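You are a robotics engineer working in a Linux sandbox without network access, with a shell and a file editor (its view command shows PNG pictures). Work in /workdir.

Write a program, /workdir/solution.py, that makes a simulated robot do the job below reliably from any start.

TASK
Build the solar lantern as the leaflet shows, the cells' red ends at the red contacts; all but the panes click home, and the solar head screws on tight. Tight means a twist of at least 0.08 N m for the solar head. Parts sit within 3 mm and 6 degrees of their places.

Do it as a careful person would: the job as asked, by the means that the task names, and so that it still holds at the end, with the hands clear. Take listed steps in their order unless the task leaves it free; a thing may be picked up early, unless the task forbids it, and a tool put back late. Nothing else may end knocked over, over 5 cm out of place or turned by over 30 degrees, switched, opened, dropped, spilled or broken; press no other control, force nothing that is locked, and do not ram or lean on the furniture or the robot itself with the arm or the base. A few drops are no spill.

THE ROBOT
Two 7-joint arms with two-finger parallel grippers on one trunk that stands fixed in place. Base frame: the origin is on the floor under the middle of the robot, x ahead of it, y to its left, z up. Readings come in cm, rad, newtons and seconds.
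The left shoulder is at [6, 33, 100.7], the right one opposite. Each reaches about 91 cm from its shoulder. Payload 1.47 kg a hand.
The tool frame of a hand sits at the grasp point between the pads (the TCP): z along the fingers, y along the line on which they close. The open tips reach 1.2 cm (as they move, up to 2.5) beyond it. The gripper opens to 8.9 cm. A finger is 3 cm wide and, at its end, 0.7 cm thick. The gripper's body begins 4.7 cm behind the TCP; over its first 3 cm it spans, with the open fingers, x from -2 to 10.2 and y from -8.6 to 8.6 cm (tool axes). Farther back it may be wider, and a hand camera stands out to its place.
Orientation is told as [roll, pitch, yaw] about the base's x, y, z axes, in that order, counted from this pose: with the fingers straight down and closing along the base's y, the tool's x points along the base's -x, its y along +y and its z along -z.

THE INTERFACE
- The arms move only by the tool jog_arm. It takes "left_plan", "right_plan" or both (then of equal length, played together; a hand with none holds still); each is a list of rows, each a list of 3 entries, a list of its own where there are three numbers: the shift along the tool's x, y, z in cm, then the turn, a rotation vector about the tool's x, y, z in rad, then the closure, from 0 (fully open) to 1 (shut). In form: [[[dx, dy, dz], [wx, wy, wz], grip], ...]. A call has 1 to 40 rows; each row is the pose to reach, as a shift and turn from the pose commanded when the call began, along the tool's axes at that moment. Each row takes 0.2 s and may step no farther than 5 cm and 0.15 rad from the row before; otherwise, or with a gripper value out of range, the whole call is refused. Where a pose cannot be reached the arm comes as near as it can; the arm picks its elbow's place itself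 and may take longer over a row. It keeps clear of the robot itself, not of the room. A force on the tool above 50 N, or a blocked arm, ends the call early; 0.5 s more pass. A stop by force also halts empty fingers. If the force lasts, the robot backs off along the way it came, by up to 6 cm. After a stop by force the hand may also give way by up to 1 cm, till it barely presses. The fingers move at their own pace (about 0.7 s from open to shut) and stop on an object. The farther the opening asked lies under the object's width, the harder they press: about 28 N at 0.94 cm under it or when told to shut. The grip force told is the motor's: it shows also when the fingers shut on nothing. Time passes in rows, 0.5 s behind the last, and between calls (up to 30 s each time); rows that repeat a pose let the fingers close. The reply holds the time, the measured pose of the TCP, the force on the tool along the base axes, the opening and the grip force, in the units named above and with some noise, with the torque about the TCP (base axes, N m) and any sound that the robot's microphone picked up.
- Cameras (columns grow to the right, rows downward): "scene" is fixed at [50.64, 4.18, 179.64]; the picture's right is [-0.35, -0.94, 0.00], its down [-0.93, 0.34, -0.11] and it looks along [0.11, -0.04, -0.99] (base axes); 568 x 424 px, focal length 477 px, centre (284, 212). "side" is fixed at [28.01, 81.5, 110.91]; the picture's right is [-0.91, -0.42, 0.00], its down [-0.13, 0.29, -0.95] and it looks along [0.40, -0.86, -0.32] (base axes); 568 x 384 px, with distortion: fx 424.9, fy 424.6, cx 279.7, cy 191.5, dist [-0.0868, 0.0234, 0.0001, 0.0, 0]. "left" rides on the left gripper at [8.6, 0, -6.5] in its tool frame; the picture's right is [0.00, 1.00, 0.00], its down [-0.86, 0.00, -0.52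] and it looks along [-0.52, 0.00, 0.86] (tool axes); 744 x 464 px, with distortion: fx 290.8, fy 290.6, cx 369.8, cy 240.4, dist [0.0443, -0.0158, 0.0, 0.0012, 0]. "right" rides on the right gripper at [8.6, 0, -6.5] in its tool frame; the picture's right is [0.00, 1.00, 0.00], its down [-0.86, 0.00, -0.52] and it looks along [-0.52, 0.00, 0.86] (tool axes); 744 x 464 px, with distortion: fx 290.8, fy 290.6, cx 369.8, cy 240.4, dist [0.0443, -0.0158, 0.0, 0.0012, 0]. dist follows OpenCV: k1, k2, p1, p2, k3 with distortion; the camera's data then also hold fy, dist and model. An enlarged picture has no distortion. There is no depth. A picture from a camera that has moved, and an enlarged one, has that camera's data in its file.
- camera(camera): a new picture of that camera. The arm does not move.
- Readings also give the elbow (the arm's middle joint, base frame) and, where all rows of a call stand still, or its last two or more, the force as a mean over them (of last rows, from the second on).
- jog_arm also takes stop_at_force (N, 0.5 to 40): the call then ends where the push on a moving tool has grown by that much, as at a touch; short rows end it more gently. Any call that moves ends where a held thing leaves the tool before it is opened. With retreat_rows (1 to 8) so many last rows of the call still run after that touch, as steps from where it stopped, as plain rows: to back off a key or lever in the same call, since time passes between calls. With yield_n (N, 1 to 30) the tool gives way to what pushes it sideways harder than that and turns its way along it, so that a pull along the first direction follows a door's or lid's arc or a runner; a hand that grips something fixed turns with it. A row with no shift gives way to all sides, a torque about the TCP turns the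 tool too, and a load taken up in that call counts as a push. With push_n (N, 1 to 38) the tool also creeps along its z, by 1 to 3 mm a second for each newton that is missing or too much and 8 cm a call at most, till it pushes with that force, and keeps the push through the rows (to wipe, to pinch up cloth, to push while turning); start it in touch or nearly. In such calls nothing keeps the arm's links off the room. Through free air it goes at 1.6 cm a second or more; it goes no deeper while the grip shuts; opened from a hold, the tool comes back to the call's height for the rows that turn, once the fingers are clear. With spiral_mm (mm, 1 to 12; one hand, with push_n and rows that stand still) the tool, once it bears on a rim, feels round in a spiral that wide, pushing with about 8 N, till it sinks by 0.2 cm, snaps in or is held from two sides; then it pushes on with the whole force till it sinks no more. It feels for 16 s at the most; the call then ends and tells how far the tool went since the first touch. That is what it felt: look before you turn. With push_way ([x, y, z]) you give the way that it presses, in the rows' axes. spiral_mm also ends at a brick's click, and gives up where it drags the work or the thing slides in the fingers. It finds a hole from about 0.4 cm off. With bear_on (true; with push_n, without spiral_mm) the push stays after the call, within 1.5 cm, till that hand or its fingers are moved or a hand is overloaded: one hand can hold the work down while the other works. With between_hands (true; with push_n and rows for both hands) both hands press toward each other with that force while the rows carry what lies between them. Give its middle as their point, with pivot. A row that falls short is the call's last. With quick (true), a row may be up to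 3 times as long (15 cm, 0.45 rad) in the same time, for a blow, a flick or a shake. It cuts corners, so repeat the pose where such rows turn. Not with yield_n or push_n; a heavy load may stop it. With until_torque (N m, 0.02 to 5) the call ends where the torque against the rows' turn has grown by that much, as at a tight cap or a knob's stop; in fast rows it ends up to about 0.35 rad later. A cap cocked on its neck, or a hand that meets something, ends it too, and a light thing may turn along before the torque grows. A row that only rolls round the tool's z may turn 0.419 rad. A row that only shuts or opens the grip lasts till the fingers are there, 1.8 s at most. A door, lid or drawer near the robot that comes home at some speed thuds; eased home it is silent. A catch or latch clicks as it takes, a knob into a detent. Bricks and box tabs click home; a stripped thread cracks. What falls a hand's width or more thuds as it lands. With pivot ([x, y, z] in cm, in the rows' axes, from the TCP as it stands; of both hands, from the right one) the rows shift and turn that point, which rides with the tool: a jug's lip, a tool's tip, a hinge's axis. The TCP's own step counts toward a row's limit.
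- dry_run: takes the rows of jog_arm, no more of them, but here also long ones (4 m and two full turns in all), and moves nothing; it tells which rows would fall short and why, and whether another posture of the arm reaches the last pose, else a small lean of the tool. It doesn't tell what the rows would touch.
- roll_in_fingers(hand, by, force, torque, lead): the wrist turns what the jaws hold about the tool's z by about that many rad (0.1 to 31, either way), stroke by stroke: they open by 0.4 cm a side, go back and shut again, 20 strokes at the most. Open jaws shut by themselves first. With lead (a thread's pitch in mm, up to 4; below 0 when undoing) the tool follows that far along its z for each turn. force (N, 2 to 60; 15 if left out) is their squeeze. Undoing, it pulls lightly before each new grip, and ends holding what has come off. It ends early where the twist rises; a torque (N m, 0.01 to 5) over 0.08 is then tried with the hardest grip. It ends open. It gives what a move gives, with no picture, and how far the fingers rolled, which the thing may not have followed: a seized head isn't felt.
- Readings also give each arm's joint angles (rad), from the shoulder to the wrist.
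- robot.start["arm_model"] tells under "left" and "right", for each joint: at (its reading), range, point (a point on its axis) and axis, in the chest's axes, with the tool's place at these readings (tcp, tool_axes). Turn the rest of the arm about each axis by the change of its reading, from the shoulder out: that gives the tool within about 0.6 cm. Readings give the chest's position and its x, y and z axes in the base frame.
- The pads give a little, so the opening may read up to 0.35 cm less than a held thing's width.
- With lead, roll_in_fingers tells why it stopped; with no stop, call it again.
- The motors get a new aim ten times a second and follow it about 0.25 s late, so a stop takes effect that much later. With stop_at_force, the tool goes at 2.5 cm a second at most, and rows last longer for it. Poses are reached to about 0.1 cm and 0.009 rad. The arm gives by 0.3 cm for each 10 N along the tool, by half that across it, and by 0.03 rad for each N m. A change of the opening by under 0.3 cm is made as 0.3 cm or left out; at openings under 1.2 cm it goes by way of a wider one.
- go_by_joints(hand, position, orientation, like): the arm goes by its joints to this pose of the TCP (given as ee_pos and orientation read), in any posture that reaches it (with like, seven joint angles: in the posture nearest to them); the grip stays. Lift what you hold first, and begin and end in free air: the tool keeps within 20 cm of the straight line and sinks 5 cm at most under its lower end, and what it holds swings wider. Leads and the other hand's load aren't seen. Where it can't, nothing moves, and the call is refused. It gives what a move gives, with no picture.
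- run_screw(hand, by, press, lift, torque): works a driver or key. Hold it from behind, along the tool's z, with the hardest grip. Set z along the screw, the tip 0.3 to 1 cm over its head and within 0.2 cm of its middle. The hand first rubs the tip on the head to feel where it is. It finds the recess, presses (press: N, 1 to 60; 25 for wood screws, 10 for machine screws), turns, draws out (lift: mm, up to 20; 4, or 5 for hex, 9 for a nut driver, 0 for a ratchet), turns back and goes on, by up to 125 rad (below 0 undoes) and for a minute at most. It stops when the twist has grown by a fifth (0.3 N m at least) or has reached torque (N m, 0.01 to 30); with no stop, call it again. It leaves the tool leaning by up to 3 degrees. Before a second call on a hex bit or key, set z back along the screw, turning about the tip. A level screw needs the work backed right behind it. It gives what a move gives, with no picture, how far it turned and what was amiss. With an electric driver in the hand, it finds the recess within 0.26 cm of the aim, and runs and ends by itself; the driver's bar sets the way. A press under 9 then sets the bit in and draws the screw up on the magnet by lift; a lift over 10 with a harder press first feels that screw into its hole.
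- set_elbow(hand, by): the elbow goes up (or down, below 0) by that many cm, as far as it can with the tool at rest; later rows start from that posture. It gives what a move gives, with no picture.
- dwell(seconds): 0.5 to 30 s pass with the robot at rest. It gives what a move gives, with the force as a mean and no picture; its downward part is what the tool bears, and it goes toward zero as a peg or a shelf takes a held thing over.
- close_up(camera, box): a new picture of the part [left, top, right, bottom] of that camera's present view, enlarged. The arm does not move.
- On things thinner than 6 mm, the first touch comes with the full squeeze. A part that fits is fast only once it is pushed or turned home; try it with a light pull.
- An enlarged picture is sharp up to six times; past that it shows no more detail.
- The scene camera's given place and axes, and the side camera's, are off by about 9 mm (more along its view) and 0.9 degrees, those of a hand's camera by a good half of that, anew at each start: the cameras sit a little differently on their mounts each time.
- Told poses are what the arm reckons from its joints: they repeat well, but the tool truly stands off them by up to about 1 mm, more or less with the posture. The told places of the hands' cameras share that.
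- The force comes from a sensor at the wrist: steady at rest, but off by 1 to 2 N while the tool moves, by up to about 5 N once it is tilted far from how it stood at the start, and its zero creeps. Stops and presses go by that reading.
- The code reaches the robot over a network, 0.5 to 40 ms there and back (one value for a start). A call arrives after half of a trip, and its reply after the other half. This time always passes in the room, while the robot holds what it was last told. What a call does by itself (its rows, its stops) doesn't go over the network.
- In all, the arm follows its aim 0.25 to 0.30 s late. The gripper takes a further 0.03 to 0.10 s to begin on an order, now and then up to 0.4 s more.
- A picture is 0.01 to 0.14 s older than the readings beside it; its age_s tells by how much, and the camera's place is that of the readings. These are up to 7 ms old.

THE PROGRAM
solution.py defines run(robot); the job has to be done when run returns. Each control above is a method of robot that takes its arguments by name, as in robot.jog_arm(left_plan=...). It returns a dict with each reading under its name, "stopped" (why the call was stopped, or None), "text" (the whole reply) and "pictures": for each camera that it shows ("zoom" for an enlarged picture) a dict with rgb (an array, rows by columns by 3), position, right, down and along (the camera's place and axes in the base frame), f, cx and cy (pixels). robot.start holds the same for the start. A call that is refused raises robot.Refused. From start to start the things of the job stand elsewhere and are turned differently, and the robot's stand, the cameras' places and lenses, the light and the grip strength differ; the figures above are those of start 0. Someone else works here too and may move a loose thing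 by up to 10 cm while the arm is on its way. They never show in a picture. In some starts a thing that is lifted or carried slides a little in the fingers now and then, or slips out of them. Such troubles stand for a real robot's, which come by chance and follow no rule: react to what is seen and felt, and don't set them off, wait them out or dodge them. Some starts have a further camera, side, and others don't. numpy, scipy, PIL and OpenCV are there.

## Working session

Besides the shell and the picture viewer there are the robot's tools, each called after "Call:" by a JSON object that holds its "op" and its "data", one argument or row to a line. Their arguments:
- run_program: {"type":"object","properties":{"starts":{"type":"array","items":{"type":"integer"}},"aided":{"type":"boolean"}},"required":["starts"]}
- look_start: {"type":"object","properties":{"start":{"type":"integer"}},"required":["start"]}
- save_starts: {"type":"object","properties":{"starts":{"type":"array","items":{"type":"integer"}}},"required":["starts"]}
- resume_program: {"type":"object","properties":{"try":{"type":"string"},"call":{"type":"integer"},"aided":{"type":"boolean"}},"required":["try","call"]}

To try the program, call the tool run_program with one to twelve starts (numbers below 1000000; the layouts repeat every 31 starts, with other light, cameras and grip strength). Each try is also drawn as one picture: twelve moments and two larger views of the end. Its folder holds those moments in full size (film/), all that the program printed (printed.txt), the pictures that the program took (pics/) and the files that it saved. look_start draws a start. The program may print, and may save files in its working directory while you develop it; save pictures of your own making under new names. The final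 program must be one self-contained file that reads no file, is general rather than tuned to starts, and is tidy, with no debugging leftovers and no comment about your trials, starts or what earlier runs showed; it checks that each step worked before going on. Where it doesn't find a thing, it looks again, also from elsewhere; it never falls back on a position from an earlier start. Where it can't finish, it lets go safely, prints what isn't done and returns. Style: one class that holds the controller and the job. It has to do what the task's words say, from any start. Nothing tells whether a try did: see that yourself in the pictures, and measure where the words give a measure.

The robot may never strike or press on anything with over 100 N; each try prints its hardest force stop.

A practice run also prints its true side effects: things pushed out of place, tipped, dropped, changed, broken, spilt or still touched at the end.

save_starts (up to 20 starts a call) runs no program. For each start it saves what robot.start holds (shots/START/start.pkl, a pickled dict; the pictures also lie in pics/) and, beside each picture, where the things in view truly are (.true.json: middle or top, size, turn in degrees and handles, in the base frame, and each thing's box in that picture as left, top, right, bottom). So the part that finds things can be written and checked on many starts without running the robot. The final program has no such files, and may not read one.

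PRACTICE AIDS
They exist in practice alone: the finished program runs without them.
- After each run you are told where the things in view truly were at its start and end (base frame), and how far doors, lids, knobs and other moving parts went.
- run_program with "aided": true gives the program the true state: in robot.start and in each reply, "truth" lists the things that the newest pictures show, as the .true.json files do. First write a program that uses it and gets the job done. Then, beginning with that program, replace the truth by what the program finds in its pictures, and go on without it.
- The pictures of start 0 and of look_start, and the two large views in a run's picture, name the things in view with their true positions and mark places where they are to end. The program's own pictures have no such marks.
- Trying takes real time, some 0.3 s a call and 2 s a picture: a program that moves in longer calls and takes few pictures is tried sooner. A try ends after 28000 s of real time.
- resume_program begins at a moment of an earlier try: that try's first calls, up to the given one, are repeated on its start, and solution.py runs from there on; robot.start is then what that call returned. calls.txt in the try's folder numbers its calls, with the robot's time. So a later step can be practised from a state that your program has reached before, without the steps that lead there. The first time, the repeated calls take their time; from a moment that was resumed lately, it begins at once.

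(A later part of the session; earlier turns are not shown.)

```bash
cd /workdir && cat src/b_search.py; grep -n "note(\|pickle\|open(\|print(\|truth\|start [0-9]\|runs/" solution.py
```

```text
# ------------------------------------------------------------------ finding things by their colours

COLOURS = ('dark', 'white', 'warm', 'red', 'green', 'blue')


def ramp(values, low, high):
    return np.clip((values - low) / (high - low), 0, 1)


def sample(view, layers, points):
    """The layers' values at points in the base frame, and whether the picture shows these points."""
    columns, rows = np.moveaxis(np.rint(project(view, points)[0]).astype(int), -1, 0)
    height, width = view.open.shape
    shown = (columns >= 0) & (columns < width) & (rows >= 0) & (rows < height)
    columns, rows = columns * shown, rows * shown
    return layers[rows, columns], shown & view.open[rows, columns]


def colour_layers(view, table):
    """How much each pixel has of each of the COLOURS, measured against the grey of the table round it."""
    red, green, blue = np.moveaxis(np.log(view.image + 4), 2, 0)
    tints = np.dstack([(red + green + blue) / 3, red - blue, green - (red + blue) / 2])
    values, shown = sample(view, tints, np.mgrid[45:75, -45:50, 0:1].reshape(3, -1).T + (0, 0, table))
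    level, warm, green = np.moveaxis(tints - np.median(values[shown] if shown.sum() > 100 else tints.reshape(-1, 3), axis=0), 2, 0)
    grey = 1 - ramp(np.abs(warm) + np.abs(green), 0.2, 0.4)
    plain = np.where((np.abs(level) < 0.35) & (grey > 0.9), level, 0)[::8, ::8]
    level = level - cv2.resize(ndimage.median_filter(plain, 21), level.shape[::-1])
    return np.dstack([ramp(-level, 0.2, 0.55) * grey, ramp(level, -0.05, 0.35) * grey, ramp(warm, 0.2, 0.5), ramp(warm / 2 - green, 0.25, 0.6),
                      ramp(green - np.abs(warm) / 2, 0.1, 0.4), ramp(-warm, 0.08, 0.28)]).astype(np.float32)


def masked(view, things, margin):
    """The view without what lies within margin pixels of the things: pairs of a convex solid's corners and its pose."""
    mask = np.ones(view.image.shape[:2], np.uint8)
    for corners, pose in things:
        pixels, depth = project(view, carry(pose, corners))
        if depth.min() > 0.5 or margin:
            cv2.fillConvexPoly(mask, cv2.convexHull(pixels.round().astype(np.int32)), 0)
    return SimpleNamespace(**{**vars(view), 'open': view.open & (ndimage.minimum_filter(mask, 2 * margin + 1) > 0)})


def make_view(picture, hand, told, mount_error, opening, table):
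    """A picture with its camera's pose, its colours, and what the fingers hide of it."""
    tool, fingers = told @ inverse(MOUNT), finger_solids(opening, 0.08)
    image = cv2.GaussianBlur(picture['rgb'].astype(np.float32), (0, 0), 0.7)
    view = SimpleNamespace(hand=hand, told=told, pose=told @ mount_error, focal=picture['f'], centre=np.array([picture['cx'], picture['cy']]),
                           image=image, open=np.ones(image.shape[:2], bool), blockers=[([planes_of(solid) for solid in fingers], tool)])
    view = masked(view, [(solid, tool) for solid in fingers], 4)
    view.colours = colour_layers(view, table)
    return view


def resting(kind, rest):
    """The pose of a thing that lies so on z = 0, its middle over the origin."""
    corners = carry(rest, kind.model.corners)
    low, high = corners.min(0), corners.max(0)
    return shift(*-(low + high)[:2] / 2, -low[2]) @ rest


def probes(kind, lie):
    """Points on a thing that lies so, with the weights of the colours expected there.

    They come in fours: one for each of its two colours, and two beside it, where its main colour should have ended.
    """
    corners = carry(lie, kind.model.corners)
    pitch, floor = max(np.ptp(corners, axis=0).max() / 45, 0.15), corners[:, 2].min()
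    low, high = corners.min(0) - (3, 3, 0), corners.max(0) + (3, 3, 0)
    grid = np.stack(np.meshgrid(*(np.arange(a + pitch / 2, b, pitch) for a, b in zip(low, high)), indexing='ij'), -1)
    full = inside(kind.model.solids, carry(inverse(lie), grid.reshape(-1, 3)), pitch / 4).reshape(grid.shape[:3])
    covered = full.any(2)
    distance, nearest = ndimage.distance_transform_edt(~covered, return_indices=True)
    height = np.where(full, grid[..., 2] - floor, 0).max(2)[tuple(nearest)]
    top = np.dstack([grid[:, :, 0, :2], floor + np.where(covered, height, height / 2)])
    beyond = distance - np.clip(0.4 * height / pitch, 2.5, 1.6 / pitch + 1)
    names = np.where(covered, kind.colour, np.where((beyond > 0) & (beyond < 2), 'other', 'any')).astype(object)
    for colour, planes in kind.marks:
        names[covered & inside([planes], carry(inverse(lie), top.reshape(-1, 3))).reshape(covered.shape)] = colour
    colours = sorted(set(names.ravel()) - {'any', 'other'})
    four = colours + [kind.colour] * (2 - len(colours)) + ['other'] * 2
    random = np.random.default_rng(0)
    points = np.stack([random.choice(top[names == name], 24) for name in four], 1).reshape(-1, 3)
    weights = [np.equal(COLOURS, kind.colour if name == 'other' else name) for name in four]
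    return points, np.tile(weights, (24, 1)).astype(np.float32)


def likeness(views, points, weights):
    """For each point: how much it has of the colours, weighted, as a mean over the pictures that show it."""
    total, count = 0.0, 0
    for view in views:
        values, shown = sample(view, view.colours, points)
        total, count = total + (values * weights).sum(-1) * shown, count + shown
    return total / np.maximum(count, 1)


def resemblance(views, trials, points, weights):
    """How like a thing the pictures are at each trial (x, y, yaw) of its probes: 1 at best."""
    scores = []
    for batch in np.array_split(trials, 1 + len(trials) * len(points) // 50000):
        flat = (batch[:, :1] + 1j * batch[:, 1:2]) + np.exp(1j * batch[:, 2:]) * (points[:, 0] + 1j * points[:, 1])
        values = likeness(views, np.dstack([flat.real, flat.imag, np.broadcast_to(points[:, 2], flat.shape)]), weights)
        fours = values.reshape(len(batch), len(points) // 4, 4).mean(1)
        scores.append(np.sort(fours[:, :2]) @ (0.7, 0.3) - fours[:, 2:].mean(1))
    return np.concatenate(scores)


def likely_poses(views, kind, lie, region, taken, count=4):
    """The poses in a region (two corners), outside the boxes taken, at which the colours are most like the thing's; with their scores."""
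    points, weights = probes(kind, lie)
    width, length = np.sort(np.ptp(carry(lie, kind.model.corners), axis=0)[:2])
    pitch = float(np.clip(width / 7, 0.5, 1.0))
    period = 2 * PI / (kind.turns or 12) if abs(lie[2, 2]) > 0.9 else 2 * PI
    spots = np.mgrid[region[0][0]:region[1][0]:pitch, region[0][1]:region[1][1]:pitch].reshape(2, -1).T
    spots = spots[distance_from(taken, spots) > 0]
    yaws = np.arange(0, period, min(2 * pitch / length, 0.3))
    trials = np.c_[np.repeat(spots, len(yaws), axis=0), np.tile(yaws, len(spots))]
    for many in (4, 12, 32, 96):
        scores = resemblance(views, trials, points[:many], weights[:many])
        best = np.argsort(-scores)[:max(len(trials) // 6, 2000)]
        trials, scores = trials[best], scores[best]
    found = []
    while len(trials) and len(found) < count and scores[0] > max(0.15, found[0][0] / 2 if found else 0):
        found.append((float(scores[0]), shift(*trials[0, :2]) @ turn(z=trials[0, 2]) @ lie))
        apart = np.linalg.norm(trials[:, :2] - trials[0, :2], axis=1) > max(width / 2, 2.0)
        trials, scores = trials[apart], scores[apart]
    return found


def over_table(view, front, room):
    """The view without what is seen against the floor, against the room's boxes or against the shadows at their feet."""
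    height, width = view.open.shape
    spots = on_level(view, np.mgrid[:width:4, :height:4].T.reshape(-1, 2), front[2, 3])
    mask = ((distance_from(room, spots[:, :2]) > 2) & (carry(inverse(front), spots)[:, 0] > 0.5)).reshape(math.ceil(height / 4), -1)
    return SimpleNamespace(**{**vars(view), 'open': view.open & mask.repeat(4, 0).repeat(4, 1)[:height, :width]})


def colour_grid(views, colour, others, points):
    """How well the pictures agree that the points have a colour which none of the other things explains; -1 within these."""
    alike = [(piece, other.pose) for other in others if other.kind.colour == colour for piece in other.kind.model.pieces]
    total, count = 0.0, 0
    for view in views:
        values, shown = sample(masked(view, alike, 1), view.colours[..., COLOURS.index(colour)], points)
        total, count = total + values * shown, count + shown
    grid = (total / np.maximum(count, 2.3)) ** 2
    for other in others:
        near = (np.abs(carry(inverse(other.pose @ other.kind.box), points[grid > 0.1])) < 1).all(1)
        cells = tuple(np.argwhere(grid > 0.1)[near].T)
        grid[cells] = np.where(inside(other.kind.model.solids, carry(inverse(other.pose), points[cells])), -1, grid[cells])
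    return grid


def body_probes(kind, random):
    """Points in a thing with their colours, and points round it."""
    model = kind.model
    low, high = model.corners.min(0) - 1.3, model.corners.max(0) + 1.3
    points, hull = random.uniform(low, high, (60000, 3)), [planes_of(model.corners)]
    around = points[inside(hull, points, 1.3) & ~inside(hull, points, 0.7)]
    within = points[inside(model.solids, points, -0.1)]
    reach = np.linalg.norm(within - (low + high) / 2, axis=1) ** 2
    within = random.choice(within, 96, p=reach / reach.sum())
    colours = np.full(len(within), kind.colour, object)
    for colour, planes in kind.marks:
        colours[inside([planes], within)] = colour
    return within, colours, random.choice(around, 96)


def tumbled_poses(views, kind, others, middle):
    """The poses, turned any way, round a point on the table in which a thing best fills the space that has its colours.

    With them comes a function that tells how well it does so in a given pose.
    """
    random, pitch, shape = np.random.default_rng(0), 0.4, (110, 110, 66)
    corner = middle - pitch * np.array([55, 55, 2])
    cells = corner + pitch * np.moveaxis(np.indices(shape, np.float32), 0, -1)
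    within, colours, around = body_probes(kind, random)
    names, layer = np.unique([*colours, kind.colour], return_inverse=True)
    sharp = np.array([colour_grid(views, name, others, cells) for name in names])
    sharp[..., :2] = -1
    soft = ndimage.gaussian_filter(np.where(sharp < 0, sharp, ndimage.maximum_filter(sharp, (1, 3, 3, 3))), (0, 1, 1, 1))
    centre = within.mean(0)

    def score(grids, rotations, places, many):
        points = np.r_[within[:many], around[:many // 2]] - centre
        index = np.clip(np.rint((points @ rotations.transpose(0, 2, 1) + places[:, None] - corner) / pitch).astype(int), 0, np.array(shape) - 1)
        values = grids[(np.r_[layer[:many], [layer[-1]] * (many // 2)], *np.moveaxis(index, 2, 0))]
        return values[:, :many].mean(1) - 0.5 * np.maximum(values[:, many:], 0).mean(1)

    turns = Rotation.random(200000, random_state=0)
    turns = turns[turns.apply((0, 0, 1))[:, 2] > (0.5 if kind in (COVER, ROOF) else -0.5)][:48000]
    rotations, weights = turns.as_matrix(), np.maximum(sharp[layer[-1]], 1e-3).ravel() ** 3
    places = random.choice(cells.reshape(-1, 3), len(turns), p=weights / weights.sum()) - turns.apply(random.choice(within, len(turns)) - centre)
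    scores = score(soft, rotations, places, 24)
    for grids, keep, many, size in ((soft, 1200, 32, 1.0), (soft, 500, 48, 0.6), (sharp, 250, 96, 0.3), (sharp, 120, 96, 0.15)):
        best = np.argsort(-scores)[:keep]
        rotations, places = rotations[best], places[best]
        scores = score(grids, rotations, places, many)
        for _ in range(50):
            twist = random.normal(0, size / np.linalg.norm(within - centre, axis=1).mean(), (keep, 3))
            trial = Rotation.from_rotvec(twist).as_matrix() @ rotations, places + random.normal(0, size / 2, (keep, 3))
            trial_scores = score(grids, *trial, many)
            better = trial_scores > scores
            rotations[better], places[better], scores[better] = trial[0][better], trial[1][better], trial_scores[better]
    found = []
    for k in np.argsort(-scores):
        pose = shift(*places[k] - rotations[k] @ centre)
        pose[:3, :3] = rotations[k]
        outline = spatial.KDTree(carry(pose, kind.model.edges[:, :3]))
        if len(found) < 8 and all(outline.query(carry(other, kind.model.edges[::7, :3]))[0].mean() > 0.25 for other in found):
            found.append(pose)
    sharp = np.maximum(sharp, 0)
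    return found, lambda pose: float(score(sharp, pose[None, :3, :3], carry(pose, [centre]), 96)[0])


def straight_edge(views, frame, reach, length):
    """The frame moved along its x, by reach at most, and turned a little, onto an edge that is darker on its -x side."""
    offsets, slopes, along = np.meshgrid(np.arange(0, reach, 0.3), np.linspace(-0.1, 0.1, 11), np.linspace(-length, length, 30) / 2,
                                         indexing='ij')
    total, count = 0.0, 0
    for view in views:
        logs = np.log(view.image.mean(2) + 4)
        (outer, first), (inner, second) = (
            sample(view, logs, carry(frame, np.stack([offsets + slopes * along + side, along, 0 * along], -1))) for side in (-0.5, 0.5))
        total, count = total + (inner - outer) * (first & second), count + (first & second)
    contrast = np.clip(total / np.maximum(count, 1), -0.1, 0.3).mean(2)
    best = np.unravel_index((ndimage.gaussian_filter(contrast, 1) * (1 - 3 * np.abs(slopes[..., 0]))).argmax(), contrast.shape)
    return frame @ shift(offsets[best][0]) @ turn(z=-slopes[best][0])


def leaflet_foot(views, table):
    """The middle of the leaflet's lower edge, x pointing away from the robot: blank paper with two dark pictures rises behind it."""
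    blank = np.array([-19.5, -17.5, -15.5, -5, -3, 3, 4.5, 16, 18, 19.5])
    marks = ([(1.2, y, 2.1, 'white', 1) for y in blank] + [(2.5, y, 4.3, 'white', 1) for y in blank] +
             [(x, y, 0, 'white', -1) for x in (-1, -2.5) for y in blank] +
             [(x, side * y, x * 1.73, 'dark', 1) for x in (1.4, 2.6) for y in (8.8, 11.8) for side in (1, -1)])
    poses = [shift(x, y, table) @ turn(z=yaw) for x in np.arange(60, 106) for y in range(-26, 27, 2) for yaw in np.arange(-0.4, 0.41, 0.05)]
    points = np.array([(*mark[:3], 1) for mark in marks]) @ np.array(poses).transpose(0, 2, 1)
    weights = np.array([np.equal(COLOURS, colour) * sign for *_, colour, sign in marks])
    return poses[likeness(views, points[..., :3], weights).sum(1).argmax()]


def room_layout(views, table):
    """A frame on the table's front edge, x pointing inland, and boxes round what the arms keep away from.

    These are the wall along the table's right edge, the leaflet, which leans back, and the table's far left corner,
    where things lie that are no part of the job.
    """
    front = straight_edge(views, shift(22, 5, table), 38, 70)
    right = straight_edge([view for view in views if view.hand == 'right'], shift(65, -68, table) @ turn(z=PI / 2), 28, 35)
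    wall = carry(inverse(front), right[:3, 3])[1]
    return front, [right @ cuboid((-20, -0.9), (-80, 80), (-70, 90)),
                   leaflet_foot(views, table) @ shift(-1.5) @ turn(y=PI / 6) @ cuboid((0, 6), (-22.5, 22.5), (0, 32)),
                   front @ cuboid((27, 90), (wall + 102, wall + 200), (0, 7.9))]


def toward_panel(views, pose):
    """The head's pose, turned over if its other face is more like the blue panel than the one that should be."""
    weights = 1.0 * np.equal(COLOURS, 'blue') - np.equal(COLOURS, 'warm')

    def blueness(head):
        facing = [view for view in views if unit(carry(inverse(head), view.pose[:3, 3]))[2] > 0.25]
        return np.mean(likeness(facing, carry(head, lathe([(0.5, 2.2), (1.2, 2.2)], 8)), weights))

    turned = pose @ shift(z=2.2) @ turn(x=PI)
    return turned if blueness(turned) > blueness(pose) + 0.2 else pose


def toward_contacts(view, pose):
    """The base's pose, turned by quarters till its x points to the red contacts."""
    contacts = [(x, side * y, 2.8) for x in (2.7, 3.0, 3.3) for y in (1.1, 1.4, 1.8, 2.1) for side in (1, -1)]
    weights = np.tile(np.equal(COLOURS, 'red'), (len(contacts), 1))
    return max((pose @ turn(z=k * PI / 2) for k in range(4)), key=lambda turned: likeness([view], carry(turned, contacts), weights).sum())
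1864:            print('The lantern is built.')
1866:            print(f'Stopped: {trouble}. Not built in: {", ".join(kind.name for kind in left)}.')
```

Call:
{"op": "run_program", "data": {
  "starts": [257,258,259,260,261,262,263,264,265,266,267,268]
}}

```text
start 257: the program ran to its end; ended at 849 s after 416 calls; force stops 0; side effects: none; picture: runs/068_start257/film.png
truly, at the start (base frame, cm): lantern base middle [67.9, 7.9, 75.8], turned -25.0 degrees; lantern pane middle [62.5, -19.6, 79.6], turned -1.0 degrees; lantern pane middle [62.4, -24.0, 79.6], turned -1.0 degrees; lantern pane middle [62.3, -28.4, 79.6], turned -1.0 degrees; lantern pane middle [62.2, -32.8, 79.6], turned -1.0 degrees; rechargeable cell middle [49.7, 12.0, 75.2], turned -86.0 degrees; rechargeable cell middle [53.9, 12.3, 75.2], turned -86.0 degrees; battery cover middle [50.9, -5.2, 74.9], turned -77.0 degrees; electric candle middle [61.6, -9.3, 75.7], turned 69.0 degrees; corner post middle [51.3, -22.2, 80.6], turned -92.0 degrees; corner post middle [51.2, -26.9, 80.6], turned -92.0 degrees; corner post middle [51.0, -31.7, 80.6], turned -92.0 degrees; corner post middle [50.9, -36.5, 80.6], turned -92.0 degrees; lantern roof middle [69.0, 35.3, 77.0], turned -13.0 degrees; solar head middle [51.5, 22.8, 75.1], turned 119.0 degrees; post holder middle [51.1, -29.3, 75.1], turned -92.0 degrees
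truly, at the end (base frame, cm): lantern base middle [54.2, 0.3, 75.8], turned -19.0 degrees; lantern pane middle [58.6, -1.2, 82.7], turned 71.0 degrees; lantern pane middle [55.7, 4.7, 82.7], turned -19.0 degrees; lantern pane middle [52.7, -4.1, 82.7], turned -18.0 degrees; lantern pane middle [49.8, 1.7, 82.7], turned 72.0 degrees; rechargeable cell middle [54.7, 1.8, 76.3], turned -18.0 degrees; rechargeable cell middle [53.7, -1.3, 76.3], turned -18.0 degrees; battery cover middle [54.2, 0.3, 78.2], turned -109.0 degrees; electric candle middle [54.2, 0.3, 81.1], turned 63.0 degrees; corner post middle [60.0, 3.2, 82.1], turned 162.0 degrees; corner post middle [57.1, -5.6, 82.1], turned -108.0 degrees; corner post middle [48.4, -2.6, 82.1], turned -108.0 degrees; corner post middle [51.3, 6.1, 82.1], turned -109.0 degrees; lantern roof middle [54.2, 0.3, 90.1], turned -109.0 degrees; solar head middle [54.2, 0.3, 93.0], turned -108.0 degrees; post holder middle [51.1, -29.3, 75.1], turned -92.0 degrees
The lantern is built.

start 258: the program ran to its end; ended at 803 s after 390 calls; force stops 0; side effects: none; picture: runs/068_start258/film.png
truly, at the start (base frame, cm): lantern base middle [61.7, -6.2, 75.8], turned 79.0 degrees; lantern pane middle [62.2, -24.0, 79.6], turned -9.0 degrees; lantern pane middle [61.5, -28.3, 79.6], turned -9.0 degrees; lantern pane middle [60.8, -32.7, 79.6], turned -9.0 degrees; lantern pane middle [60.2, -37.0, 79.6], turned -9.0 degrees; rechargeable cell middle [44.3, 16.0, 75.2], turned -81.0 degrees; rechargeable cell middle [48.5, 16.7, 75.2], turned -81.0 degrees; battery cover middle [45.1, 5.8, 74.9], turned 167.0 degrees; electric candle middle [44.9, -9.6, 75.7], turned -18.0 degrees;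 corner post middle [47.3, -18.4, 80.6], turned -91.0 degrees; corner post middle [47.2, -23.2, 80.6], turned -91.0 degrees; corner post middle [47.1, -28.0, 80.6], turned -91.0 degrees; corner post middle [47.1, -32.8, 80.6], turned -91.0 degrees; lantern roof middle [64.1, 15.3, 77.0], turned -26.0 degrees; solar head middle [64.1, 29.1, 75.1], turned -93.0 degrees; post holder middle [47.2, -25.6, 75.1], turned -91.0 degrees
truly, at the end (base frame, cm): lantern base middle [58.6, -5.5, 75.8], turned -25.0 degrees; lantern pane middle [62.8, -7.4, 82.7], turned 65.0 degrees; lantern pane middle [60.5, -1.3, 82.7], turned -25.0 degrees; lantern pane middle [56.7, -9.7, 82.7], turned -24.0 degrees; lantern pane middle [54.4, -3.7, 82.7], turned 66.0 degrees; rechargeable cell middle [57.9, -7.0, 76.3], turned -24.0 degrees; rechargeable cell middle [59.3, -4.1, 76.3], turned -25.0 degrees; battery cover middle [58.6, -5.5, 78.2], turned 155.0 degrees; electric candle middle [58.6, -5.5, 81.1], turned 75.0 degrees; corner post middle [64.7, -3.3, 82.1], turned 155.0 degrees; corner post middle [60.8, -11.6, 82.1], turned -114.0 degrees; corner post middle [56.3, 0.6, 82.1], turned -115.0 degrees; corner post middle [52.5, -7.8, 82.1], turned -114.0 degrees; lantern roof middle [58.6, -5.5, 90.1], turned -115.0 degrees; solar head middle [58.6, -5.5, 93.0], turned 32.0 degrees; post holder middle [47.2, -25.6, 75.1], turned -91.0 degrees
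The lantern is built.

start 259: the program ran to its end; ended at 730 s after 338 calls; force stops 0; side effects: none; picture: runs/068_start259/film.png
truly, at the start (base frame, cm): lantern base middle [54.9, 0.8, 75.8], turned 55.0 degrees; lantern pane middle [59.3, -19.9, 79.6], turned -5.0 degrees; lantern pane middle [58.9, -24.2, 79.6], turned -5.0 degrees; lantern pane middle [58.5, -28.6, 79.6], turned -5.0 degrees; lantern pane middle [58.2, -33.0, 79.6], turned -5.0 degrees; rechargeable cell middle [37.9, 12.3, 75.2], turned -91.0 degrees; rechargeable cell middle [42.1, 12.2, 75.2], turned -91.0 degrees; battery cover middle [40.7, -0.8, 74.9], turned -89.0 degrees; electric candle middle [38.7, -10.0, 75.7], turned -97.0 degrees; corner post middle [42.9, -24.7, 80.6], turned -119.0 degrees; corner post middle [40.6, -28.9, 80.6], turned -119.0 degrees; corner post middle [38.2, -33.1, 80.6], turned -119.0 degrees; corner post middle [35.9, -37.3, 80.6], turned -119.0 degrees; lantern roof middle [57.8, 24.7, 77.0], turned -115.0 degrees; solar head middle [41.5, 25.6, 75.1], turned -18.0 degrees; post holder middle [39.4, -31.0, 75.1], turned -119.0 degrees
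truly, at the end (base frame, cm): lantern base middle [55.0, 1.0, 75.8], turned 51.0 degrees; lantern pane middle [58.6, -1.9, 82.7], turned 51.0 degrees; lantern pane middle [57.8, 4.7, 82.7], turned -39.0 degrees; lantern pane middle [52.0, -2.5, 82.7], turned -39.0 degrees; lantern pane middle [51.4, 3.9, 82.7], turned 51.0 degrees; rechargeable cell middle [56.2, 0.0, 76.3], turned 52.0 degrees; rechargeable cell middle [53.7, 2.0, 76.3], turned 51.0 degrees; battery cover middle [55.0, 1.0, 78.2], turned -129.0 degrees; electric candle middle [55.0, 1.0, 81.1], turned -105.0 degrees; corner post middle [61.4, 1.7, 82.1], turned -129.0 degrees; corner post middle [55.7, -5.5, 82.1], turned -129.0 degrees; corner post middle [54.3, 7.5, 82.1], turned -129.0 degrees; corner post middle [48.5, 0.3, 82.1], turned -39.0 degrees; lantern roof middle [55.0, 1.0, 90.1], turned -129.0 degrees; solar head middle [55.0, 1.0, 93.0], turned 147.0 degrees; post holder middle [39.4, -31.0, 75.1], turned -119.0 degrees
The lantern is built.

start 260: the program ran to its end; ended at 794 s after 358 calls; force stops 0; side effects: none; picture: runs/068_start260/film.png
truly, at the start (base frame, cm): lantern base middle [52.2, -9.3, 75.8], turned -12.0 degrees; lantern pane middle [49.8, -24.1, 79.6], turned 10.0 degrees; lantern pane middle [50.6, -28.4, 79.6], turned 10.0 degrees; lantern pane middle [51.4, -32.8, 79.6], turned 10.0 degrees; lantern pane middle [52.2, -37.1, 79.6], turned 10.0 degrees; rechargeable cell middle [35.2, 15.2, 75.2], turned -101.0 degrees; rechargeable cell middle [39.3, 14.3, 75.2], turned -101.0 degrees; battery cover middle [36.3, -0.2, 74.9], turned -2.0 degrees; electric candle middle [55.7, 5.4, 75.7], turned -51.0 degrees; corner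 post middle [36.1, -22.2, 80.6], turned -90.0 degrees; corner post middle [36.2, -27.0, 80.6], turned -90.0 degrees; corner post middle [36.2, -31.8, 80.6], turned -90.0 degrees; corner post middle [36.2, -36.6, 80.6], turned -90.0 degrees; lantern roof middle [61.4, 20.0, 77.0], turned -78.0 degrees; solar head middle [38.2, 27.1, 75.1], turned -74.0 degrees; pane holder middle [51.0, -30.4, 75.2], turned -80.0 degrees
truly, at the end (base frame, cm): lantern base middle [52.3, -9.3, 75.8], turned -31.0 degrees; lantern pane middle [56.3, -11.7, 82.7], turned 59.0 degrees; lantern pane middle [54.7, -5.3, 82.7], turned -31.0 degrees; lantern pane middle [49.9, -13.2, 82.7], turned -31.0 degrees; lantern pane middle [48.4, -7.0, 82.7], turned 59.0 degrees; rechargeable cell middle [53.2, -7.9, 76.3], turned -31.0 degrees; rechargeable cell middle [51.5, -10.7, 76.3], turned -31.0 degrees; battery cover middle [52.3, -9.3, 78.2], turned -31.0 degrees; electric candle middle [52.3, -9.3, 81.1], turned 58.0 degrees; corner post middle [58.6, -7.7, 82.1], turned -31.0 degrees; corner post middle [53.9, -15.6, 82.1], turned 149.0 degrees; corner post middle [50.8, -2.9, 82.1], turned -31.0 degrees; corner post middle [46.0, -10.8, 82.1], turned -122.0 degrees; lantern roof middle [52.3, -9.3, 90.1], turned -121.0 degrees; solar head middle [52.3, -9.3, 93.0], turned 53.0 degrees; post holder middle [36.2, -29.4, 75.1], turned -90.0 degrees
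The lantern is built.

start 261: the program ran to its end; ended at 806 s after 385 calls; force stops 0; side effects: none; picture: runs/068_start261/film.png
truly, at the start (base frame, cm): lantern base middle [67.2, -6.5, 75.8], turned -46.0 degrees; lantern pane middle [71.9, -23.7, 79.6], turned 17.0 degrees; lantern pane middle [73.2, -27.9, 79.6], turned 17.0 degrees; lantern pane middle [74.5, -32.1, 79.6], turned 17.0 degrees; lantern pane middle [75.8, -36.3, 79.6], turned 17.0 degrees; rechargeable cell middle [55.9, 17.2, 75.2], turned -61.0 degrees; rechargeable cell middle [59.6, 19.2, 75.2], turned -61.0 degrees; battery cover middle [67.8, 36.8, 74.9], turned 64.0 degrees; electric candle middle [53.9, -4.3, 75.7], turned 78.0 degrees; corner post middle [53.8, -21.3, 80.6], turned -73.0 degrees; corner post middle [55.2, -25.8, 80.6], turned -73.0 degrees; corner post middle [56.7, -30.4, 80.6], turned -73.0 degrees; corner post middle [58.1, -35.0, 80.6], turned -73.0 degrees; lantern roof middle [72.7, 14.8, 77.0], turned -63.0 degrees; solar head middle [51.2, 29.5, 75.1], turned 107.0 degrees; post holder middle [55.9, -28.1, 75.1], turned -73.0 degrees
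truly, at the end (base frame, cm): lantern base middle [58.2, -6.1, 75.8], turned -16.0 degrees; lantern pane middle [62.7, -7.4, 82.7], turned 75.0 degrees; lantern pane middle [59.4, -1.6, 82.7], turned -16.0 degrees; lantern pane middle [57.0, -10.6, 82.7], turned -15.0 degrees; lantern pane middle [53.8, -5.0, 82.7], turned 75.0 degrees; rechargeable cell middle [58.6, -4.6, 76.3], turned -16.0 degrees; rechargeable cell middle [57.8, -7.7, 76.3], turned -16.0 degrees; battery cover middle [58.2, -6.1, 78.2], turned -16.0 degrees; electric candle middle [58.2, -6.1, 81.1], turned -73.0 degrees; corner post middle [63.9, -2.9, 82.1], turned -105.0 degrees; corner post middle [61.4, -11.8, 82.1], turned -106.0 degrees; corner post middle [52.5, -9.3, 82.1], turned -16.0 degrees; corner post middle [55.0, -0.5, 82.1], turned -105.0 degrees; lantern roof middle [58.2, -6.1, 90.1], turned -106.0 degrees; solar head middle [58.2, -6.1, 93.0], turned -118.0 degrees; post holder middle [55.9, -28.1, 75.1], turned -72.0 degrees
The lantern is built.

start 262: the program ran to its end; ended at 837 s after 401 calls; force stops 0; side effects: none; picture: runs/068_start262/film.png
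truly, at the start (base frame, cm): lantern base middle [69.1, -6.5, 75.8], turned 61.0 degrees; lantern pane middle [68.2, -23.6, 79.6], turned -27.0 degrees; lantern pane middle [66.2, -27.5, 79.6], turned -27.0 degrees; lantern pane middle [64.1, -31.4, 79.6], turned -27.0 degrees; lantern pane middle [62.1, -35.3, 79.6], turned -27.0 degrees; rechargeable cell middle [50.9, 11.2, 75.2], turned -76.0 degrees; rechargeable cell middle [54.9, 12.2, 75.2], turned -76.0 degrees; battery cover middle [53.6, 0.1, 74.9], turned 19.0 degrees; electric candle middle [68.5, 7.2, 75.7], turned 176.0 degrees; corner post middle [50.5, -16.2, 80.6], turned -85.0 degrees; corner post middle [50.9, -21.0, 80.6], turned -85.0 degrees; corner post middle [51.2, -25.8, 80.6], turned -85.0 degrees; corner post middle [51.6, -30.6, 80.6], turned -85.0 degrees; lantern roof middle [69.8, 18.5, 77.0], turned -2.0 degrees; solar head middle [54.3, 30.2, 75.1], turned -75.0 degrees; post holder middle [51.1, -23.4, 75.1], turned -85.0 degrees
truly, at the end (base frame, cm): lantern base middle [58.0, -2.9, 75.8], turned -11.0 degrees; lantern pane middle [62.5, -3.7, 82.7], turned 80.0 degrees; lantern pane middle [57.2, -7.4, 82.7], turned -10.0 degrees; lantern pane middle [58.8, 1.6, 82.7], turned -10.0 degrees; lantern pane middle [53.5, -2.2, 82.7], turned 80.0 degrees; rechargeable cell middle [57.7, -4.5, 76.3], turned -10.0 degrees; rechargeable cell middle [58.3, -1.3, 76.3], turned -10.0 degrees; battery cover middle [58.0, -2.9, 78.2], turned -10.0 degrees; electric candle middle [58.0, -2.9, 81.1], turned -156.0 degrees; corner post middle [61.7, -8.3, 82.1], turned 170.0 degrees; corner post middle [63.4, 0.8, 82.1], turned -101.0 degrees; corner post middle [52.7, -6.6, 82.1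], turned -100.0 degrees; corner post middle [54.3, 2.4, 82.1], turned -100.0 degrees; lantern roof middle [58.0, -2.9, 90.1], turned -10.0 degrees; solar head middle [58.0, -2.9, 93.0], turned 46.0 degrees; post holder middle [51.1, -23.4, 75.1], turned -85.0 degrees
The lantern is built.

start 263: the program ran to its end; ended at 780 s after 376 calls; force stops 0; side effects: none; picture: runs/068_start263/film.png
truly, at the start (base frame, cm): lantern base middle [68.1, 1.9, 75.8], turned 108.0 degrees; lantern pane middle [72.8, -13.4, 79.6], turned -13.0 degrees; lantern pane middle [71.8, -17.7, 79.6], turned -13.0 degrees; lantern pane middle [70.8, -21.9, 79.6], turned -13.0 degrees; lantern pane middle [69.8, -26.2, 79.6], turned -13.0 degrees; rechargeable cell middle [57.4, 21.0, 75.2], turned -97.0 degrees; rechargeable cell middle [61.6, 20.4, 75.2], turned -97.0 degrees; battery cover middle [53.1, 5.0, 74.9], turned -176.0 degrees; electric candle middle [50.3, -11.0, 75.7], turned 175.0 degrees; corner post middle [55.2, -24.4, 80.6], turned -91.0 degrees; corner post middle [55.1, -29.2, 80.6], turned -91.0 degrees; corner post middle [55.0, -34.0, 80.6], turned -91.0 degrees; corner post middle [54.9, -38.8, 80.6], turned -91.0 degrees; lantern roof middle [75.2, 22.4, 77.0], turned -122.0 degrees; solar head middle [56.8, 31.7, 75.1], turned -102.0 degrees; cell rest middle [59.5, 20.7, 74.4], turned -97.0 degrees
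truly, at the end (base frame, cm): lantern base middle [57.2, -0.5, 75.8], turned 78.0 degrees; lantern pane middle [61.8, -1.5, 82.7], turned 78.0 degrees; lantern pane middle [56.3, -5.1, 82.7], turned -12.0 degrees; lantern pane middle [58.1, 4.0, 82.7], turned -12.0 degrees; lantern pane middle [52.7, 0.4, 82.7], turned 78.0 degrees; rechargeable cell middle [58.8, -0.9, 76.3], turned 78.0 degrees; rechargeable cell middle [55.7, -0.2, 76.3], turned 78.0 degrees; battery cover middle [57.2, -0.5, 78.2], turned 168.0 degrees; electric candle middle [57.2, -0.5, 81.1], turned 56.0 degrees; corner post middle [62.7, 3.0, 82.1], turned -102.0 degrees; corner post middle [60.7, -6.0, 82.1], turned -102.0 degrees; corner post middle [51.8, -4.0, 82.1], turned -102.0 degrees; corner post middle [53.7, 4.9, 82.1], turned 168.0 degrees; lantern roof middle [57.2, -0.5, 90.1], turned 167.0 degrees; solar head middle [57.2, -0.5, 93.0], turned 46.0 degrees; post holder middle [55.0, -31.6, 75.1], turned -91.0 degrees
The lantern is built.

start 264: the program ran to its end; ended at 859 s after 428 calls; force stops 0; side effects: none; picture: runs/068_start264/film.png
truly, at the start (base frame, cm): lantern base middle [71.0, -6.0, 75.8], turned -90.0 degrees; lantern pane middle [73.3, -27.0, 79.6], turned 10.0 degrees; lantern pane middle [74.1, -31.3, 79.6], turned 10.0 degrees; lantern pane middle [74.8, -35.6, 79.6], turned 10.0 degrees; lantern pane middle [75.6, -40.0, 79.6], turned 10.0 degrees; rechargeable cell middle [57.0, 7.0, 75.2], turned -86.0 degrees; rechargeable cell middle [61.2, 7.3, 75.2], turned -86.0 degrees; battery cover middle [57.3, -10.2, 74.9], turned 144.0 degrees; electric candle middle [80.5, -17.9, 75.7], turned -97.0 degrees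; corner post middle [61.7, -26.9, 80.6], turned -98.0 degrees; corner post middle [61.1, -31.7, 80.6], turned -98.0 degrees; corner post middle [60.4, -36.4, 80.6], turned -98.0 degrees; corner post middle [59.7, -41.2, 80.6], turned -98.0 degrees; lantern roof middle [75.1, 23.8, 77.0], turned 149.0 degrees; solar head middle [74.8, 8.5, 75.1], turned 140.0 degrees; post holder middle [60.7, -34.1, 75.1], turned -98.0 degrees
truly, at the end (base frame, cm): lantern base middle [58.8, -5.0, 75.8], turned 161.0 degrees; lantern pane middle [63.2, -6.5, 82.7], turned 71.0 degrees; lantern pane middle [60.3, -0.6, 82.7], turned -19.0 degrees; lantern pane middle [57.4, -9.4, 82.7], turned -19.0 degrees; lantern pane middle [54.4, -3.6, 82.7], turned 72.0 degrees; rechargeable cell middle [58.3, -6.5, 76.3], turned 162.0 degrees; rechargeable cell middle [59.3, -3.5, 76.3], turned 161.0 degrees; battery cover middle [58.8, -5.0, 78.2], turned 161.0 degrees; electric candle middle [58.8, -5.0, 81.1], turned -76.0 degrees; corner post middle [64.6, -2.1, 82.1], turned 162.0 degrees; corner post middle [61.7, -10.9, 82.1], turned -109.0 degrees; corner post middle [55.9, 0.8, 82.1], turned -109.0 degrees; corner post middle [53.0, -7.9, 82.1], turned -109.0 degrees; lantern roof middle [58.8, -5.0, 90.1], turned 71.0 degrees; solar head middle [58.8, -5.0, 93.0], turned -93.0 degrees; post holder middle [60.7, -34.1, 75.1], turned -98.0 degrees
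The lantern is built.

start 265: the program ran to its end; ended at 816 s after 389 calls; force stops 0; side effects: none; picture: runs/068_start265/film.png
truly, at the start (base frame, cm): lantern base middle [68.8, 3.3, 75.8], turned -1.0 degrees; lantern pane middle [64.5, -22.2, 79.6], turned 14.0 degrees; lantern pane middle [65.6, -26.5, 79.6], turned 14.0 degrees; lantern pane middle [66.6, -30.8, 79.6], turned 14.0 degrees; lantern pane middle [67.7, -35.0, 79.6], turned 14.0 degrees; rechargeable cell middle [50.8, 17.0, 75.2], turned -83.0 degrees; rechargeable cell middle [55.0, 17.5, 75.2], turned -83.0 degrees; battery cover middle [53.4, -2.6, 74.9], turned 163.0 degrees; electric candle middle [69.3, -9.1, 75.7], turned -127.0 degrees; corner post middle [49.8, -20.5, 80.6], turned -84.0 degrees; corner post middle [50.3, -25.3, 80.6], turned -84.0 degrees; corner post middle [50.8, -30.1, 80.6], turned -84.0 degrees; corner post middle [51.3, -34.9, 80.6], turned -84.0 degrees; lantern roof middle [56.2, 32.5, 77.0], turned -111.0 degrees; solar head middle [43.3, 33.1, 75.1], turned 28.0 degrees; post holder middle [50.6, -27.7, 75.1], turned -84.0 degrees
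truly, at the end (base frame, cm): lantern base middle [57.3, -1.6, 75.8], turned -23.0 degrees; lantern pane middle [61.5, -3.4, 82.7], turned 67.0 degrees; lantern pane middle [55.5, -5.8, 82.7], turned -23.0 degrees; lantern pane middle [59.1, 2.7, 82.7], turned -23.0 degrees; lantern pane middle [53.1, 0.2, 82.7], turned 67.0 degrees; rechargeable cell middle [56.7, -3.0, 76.3], turned -23.0 degrees; rechargeable cell middle [58.0, -0.1, 76.3], turned -23.0 degrees; battery cover middle [57.3, -1.6, 78.2], turned 157.0 degrees; electric candle middle [57.3, -1.6, 81.1], turned -144.0 degrees; corner post middle [59.7, -7.6, 82.1], turned -113.0 degrees; corner post middle [63.4, 0.8, 82.1], turned -113.0 degrees; corner post middle [51.3, -4.0, 82.1], turned -113.0 degrees; corner post middle [54.9, 4.5, 82.1], turned -113.0 degrees; lantern roof middle [57.3, -1.6, 90.1], turned 156.0 degrees; solar head middle [57.3, -1.6, 93.0], turned 148.0 degrees; post holder middle [50.5, -27.7, 75.1], turned -84.0 degrees
The lantern is built.

start 266: the program ran to its end; ended at 817 s after 391 calls; force stops 0; side effects: none; picture: runs/068_start266/film.png
truly, at the start (base frame, cm): lantern base middle [75.6, -1.6, 75.8], turned -131.0 degrees; lantern pane middle [67.6, -18.5, 79.6], turned 8.0 degrees; lantern pane middle [68.2, -22.9, 79.6], turned 8.0 degrees; lantern pane middle [68.8, -27.2, 79.6], turned 8.0 degrees; lantern pane middle [69.4, -31.6, 79.6], turned 8.0 degrees; rechargeable cell middle [61.5, 17.8, 75.2], turned -69.0 degrees; rechargeable cell middle [65.4, 19.3, 75.2], turned -69.0 degrees; battery cover middle [56.7, -5.0, 74.9], turned -65.0 degrees; electric candle middle [69.3, -42.0, 75.7], turned -69.0 degrees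; corner post middle [55.0, -22.5, 80.6], turned -84.0 degrees; corner post middle [55.5, -27.2, 80.6], turned -84.0 degrees; corner post middle [56.0, -32.0, 80.6], turned -84.0 degrees; corner post middle [56.6, -36.8, 80.6], turned -84.0 degrees; lantern roof middle [79.2, 17.0, 77.0], turned -159.0 degrees; solar head middle [58.4, 30.0, 75.1], turned 158.0 degrees; post holder middle [55.8, -29.6, 75.1], turned -84.0 degrees
truly, at the end (base frame, cm): lantern base middle [59.0, -4.7, 75.8], turned 171.0 degrees; lantern pane middle [63.5, -5.4, 82.7], turned 81.0 degrees; lantern pane middle [58.3, -9.2, 82.7], turned -9.0 degrees; lantern pane middle [59.7, -0.2, 82.7], turned -9.0 degrees; lantern pane middle [54.5, -4.0, 82.7], turned 81.0 degrees; rechargeable cell middle [59.2, -3.2, 76.3], turned 171.0 degrees; rechargeable cell middle [58.7, -6.3, 76.3], turned 170.0 degrees; battery cover middle [59.0, -4.7, 78.2], turned -99.0 degrees; electric candle middle [59.0, -4.7, 81.1], turned -132.0 degrees; corner post middle [62.8, -10.0, 82.1], turned -99.0 degrees; corner post middle [64.3, -0.9, 82.1], turned -99.0 degrees; corner post middle [53.7, -8.5, 82.1], turned -100.0 degrees; corner post middle [55.2, 0.6, 82.1], turned -99.0 degrees; lantern roof middle [59.0, -4.7, 90.1], turned 171.0 degrees; solar head middle [59.0, -4.7, 93.0], turned -67.0 degrees; post holder middle [55.8, -29.6, 75.1], turned -84.0 degrees
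The lantern is built.

start 267: the program ran to its end; ended at 812 s after 401 calls; force stops 0; side effects: none; picture: runs/068_start267/film.png
truly, at the start (base frame, cm): lantern base middle [74.4, -0.3, 75.8], turned 82.0 degrees; lantern pane middle [67.5, -16.9, 79.6], turned -18.0 degrees; lantern pane middle [66.1, -21.1, 79.6], turned -18.0 degrees; lantern pane middle [64.7, -25.2, 79.6], turned -18.0 degrees; lantern pane middle [63.4, -29.4, 79.6], turned -18.0 degrees; rechargeable cell middle [50.9, 9.0, 75.2], turned -90.0 degrees; rechargeable cell middle [55.1, 9.0, 75.2], turned -90.0 degrees; battery cover middle [57.5, -6.2, 74.9], turned -166.0 degrees; electric candle middle [57.3, 0.0, 75.7], turned -41.0 degrees; corner post middle [49.8, -26.5, 80.6], turned -80.0 degrees; corner post middle [50.6, -31.3, 80.6], turned -80.0 degrees; corner post middle [51.4, -36.0, 80.6], turned -80.0 degrees; corner post middle [52.2, -40.7, 80.6], turned -80.0 degrees; lantern roof middle [67.7, 24.0, 77.0], turned -39.0 degrees; solar head middle [52.2, 19.1, 75.1], turned 53.0 degrees; post holder middle [51.0, -33.6, 75.1], turned -80.0 degrees
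truly, at the end (base frame, cm): lantern base middle [57.9, -2.9, 75.8], turned -21.0 degrees; lantern pane middle [62.2, -4.6, 82.7], turned 69.0 degrees; lantern pane middle [56.3, -7.3, 82.7], turned -22.0 degrees; lantern pane middle [59.5, 1.3, 82.7], turned -21.0 degrees; lantern pane middle [53.6, -1.3, 82.7], turned 69.0 degrees; rechargeable cell middle [57.3, -4.4, 76.3], turned -21.0 degrees; rechargeable cell middle [58.5, -1.5, 76.3], turned -22.0 degrees; battery cover middle [57.9, -2.9, 78.2], turned -111.0 degrees; electric candle middle [57.9, -2.9, 81.1], turned 93.0 degrees; corner post middle [60.5, -8.9, 82.1], turned -111.0 degrees; corner post middle [63.9, -0.3, 82.1], turned -112.0 degrees; corner post middle [51.9, -5.5, 82.1], turned -112.0 degrees; corner post middle [55.3, 3.0, 82.1], turned -111.0 degrees; lantern roof middle [57.9, -2.9, 90.1], turned -112.0 degrees; solar head middle [57.9, -2.9, 93.0], turned 175.0 degrees; post holder middle [51.0, -33.6, 75.1], turned -80.0 degrees
The lantern is built.

start 268: the program ran to its end; ended at 823 s after 392 calls; force stops 0; side effects: none; picture: runs/068_start268/film.png
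truly, at the start (base frame, cm): lantern base middle [71.2, 7.9, 75.8], turned 123.0 degrees; lantern pane middle [70.1, -22.5, 79.6], turned -23.0 degrees; lantern pane middle [68.4, -26.5, 79.6], turned -23.0 degrees; lantern pane middle [66.7, -30.6, 79.6], turned -23.0 degrees; lantern pane middle [65.0, -34.6, 79.6], turned -23.0 degrees; rechargeable cell middle [52.8, 17.5, 75.2], turned -94.0 degrees; rechargeable cell middle [56.9, 17.2, 75.2], turned -94.0 degrees; battery cover middle [52.3, -3.3, 74.9], turned 154.0 degrees; electric candle middle [74.4, -11.4, 75.7], turned -109.0 degrees; corner post middle [52.3, -20.2, 80.6], turned -87.0 degrees; corner post middle [52.5, -25.0, 80.6], turned -87.0 degrees; corner post middle [52.8, -29.8, 80.6], turned -87.0 degrees; corner post middle [53.1, -34.6, 80.6], turned -87.0 degrees; lantern roof middle [69.5, 28.2, 77.0], turned -126.0 degrees; solar head middle [54.5, 38.0, 75.1], turned -98.0 degrees; cell rest middle [54.8, 17.3, 74.4], turned -94.0 degrees
truly, at the end (base frame, cm): lantern base middle [58.4, -3.4, 75.8], turned 69.0 degrees; lantern pane middle [62.7, -5.0, 82.7], turned 69.0 degrees; lantern pane middle [60.0, 1.0, 82.7], turned -20.0 degrees; lantern pane middle [56.9, -7.7, 82.7], turned -21.0 degrees; lantern pane middle [54.1, -1.8, 82.7], turned 69.0 degrees; rechargeable cell middle [59.9, -3.9, 76.3], turned 69.0 degrees; rechargeable cell middle [57.0, -2.8, 76.3], turned 69.0 degrees; battery cover middle [58.4, -3.4, 78.2], turned 159.0 degrees; electric candle middle [58.4, -3.4, 81.1], turned 12.0 degrees; corner post middle [64.4, -0.7, 82.1], turned -110.0 degrees; corner post middle [61.1, -9.3, 82.1], turned -111.0 degrees; corner post middle [52.5, -6.1,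 82.1], turned -111.0 degrees; corner post middle [55.8, 2.6, 82.1], turned -111.0 degrees; lantern roof middle [58.4, -3.4, 90.1], turned 159.0 degrees; solar head middle [58.4, -3.4, 93.0], turned 4.0 degrees; post holder middle [52.7, -27.4, 75.1], turned -87.0 degrees
The lantern is built.
```

```bash
cd /workdir && ls runs/068_start264 runs/068_start264/film; ls runs/068_start264/pics | wc -l; ls runs/068_start264/pics | head -12; head -5 runs/068_start264/calls.txt; cat runs/068_start*/printed.txt; cat runs/068_start264/pics/$(ls runs/068_start264/pics | grep json | tail -1)
```

```text
runs/068_start264:
calls.txt
film
film.png
pics
printed.txt
solution.py

runs/068_start264/film:
00_0s.png
01_26s.png
02_79s.png
03_106s.png
04_152s.png
05_192s.png
06_272s.png
07_335s.png
08_466s.png
09_584s.png
10_766s.png
11_859s.png
206
000_left.json
000_left.png
000_right.json
000_right.png
000_scene.json
000_scene.png
000_side.json
000_side.png
004_zoom.json
004_zoom.png
006_zoom.json
006_zoom.png
1 3.8 s go_by_joints
2 6.9 s go_by_joints
3 6.9 s close_up
4 8.4 s go_by_joints
5 8.5 s close_up
The lantern is built.
The lantern is built.
The lantern is built.
The lantern is built.
The lantern is built.
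The lantern is built.
The lantern is built.
The lantern is built.
The lantern is built.
The lantern is built.
The lantern is built.
The lantern is built.
{"position": [62.62, -12.63, 105.11], "right": [-0.888, -0.4595, -0.0212], "down": [-0.404, 0.757, 0.5135], "along": [-0.2199, 0.4645, -0.8578], "f": 471.4, "cx": 351.7, "cy": 300.9, "age_s": 0.028}
```

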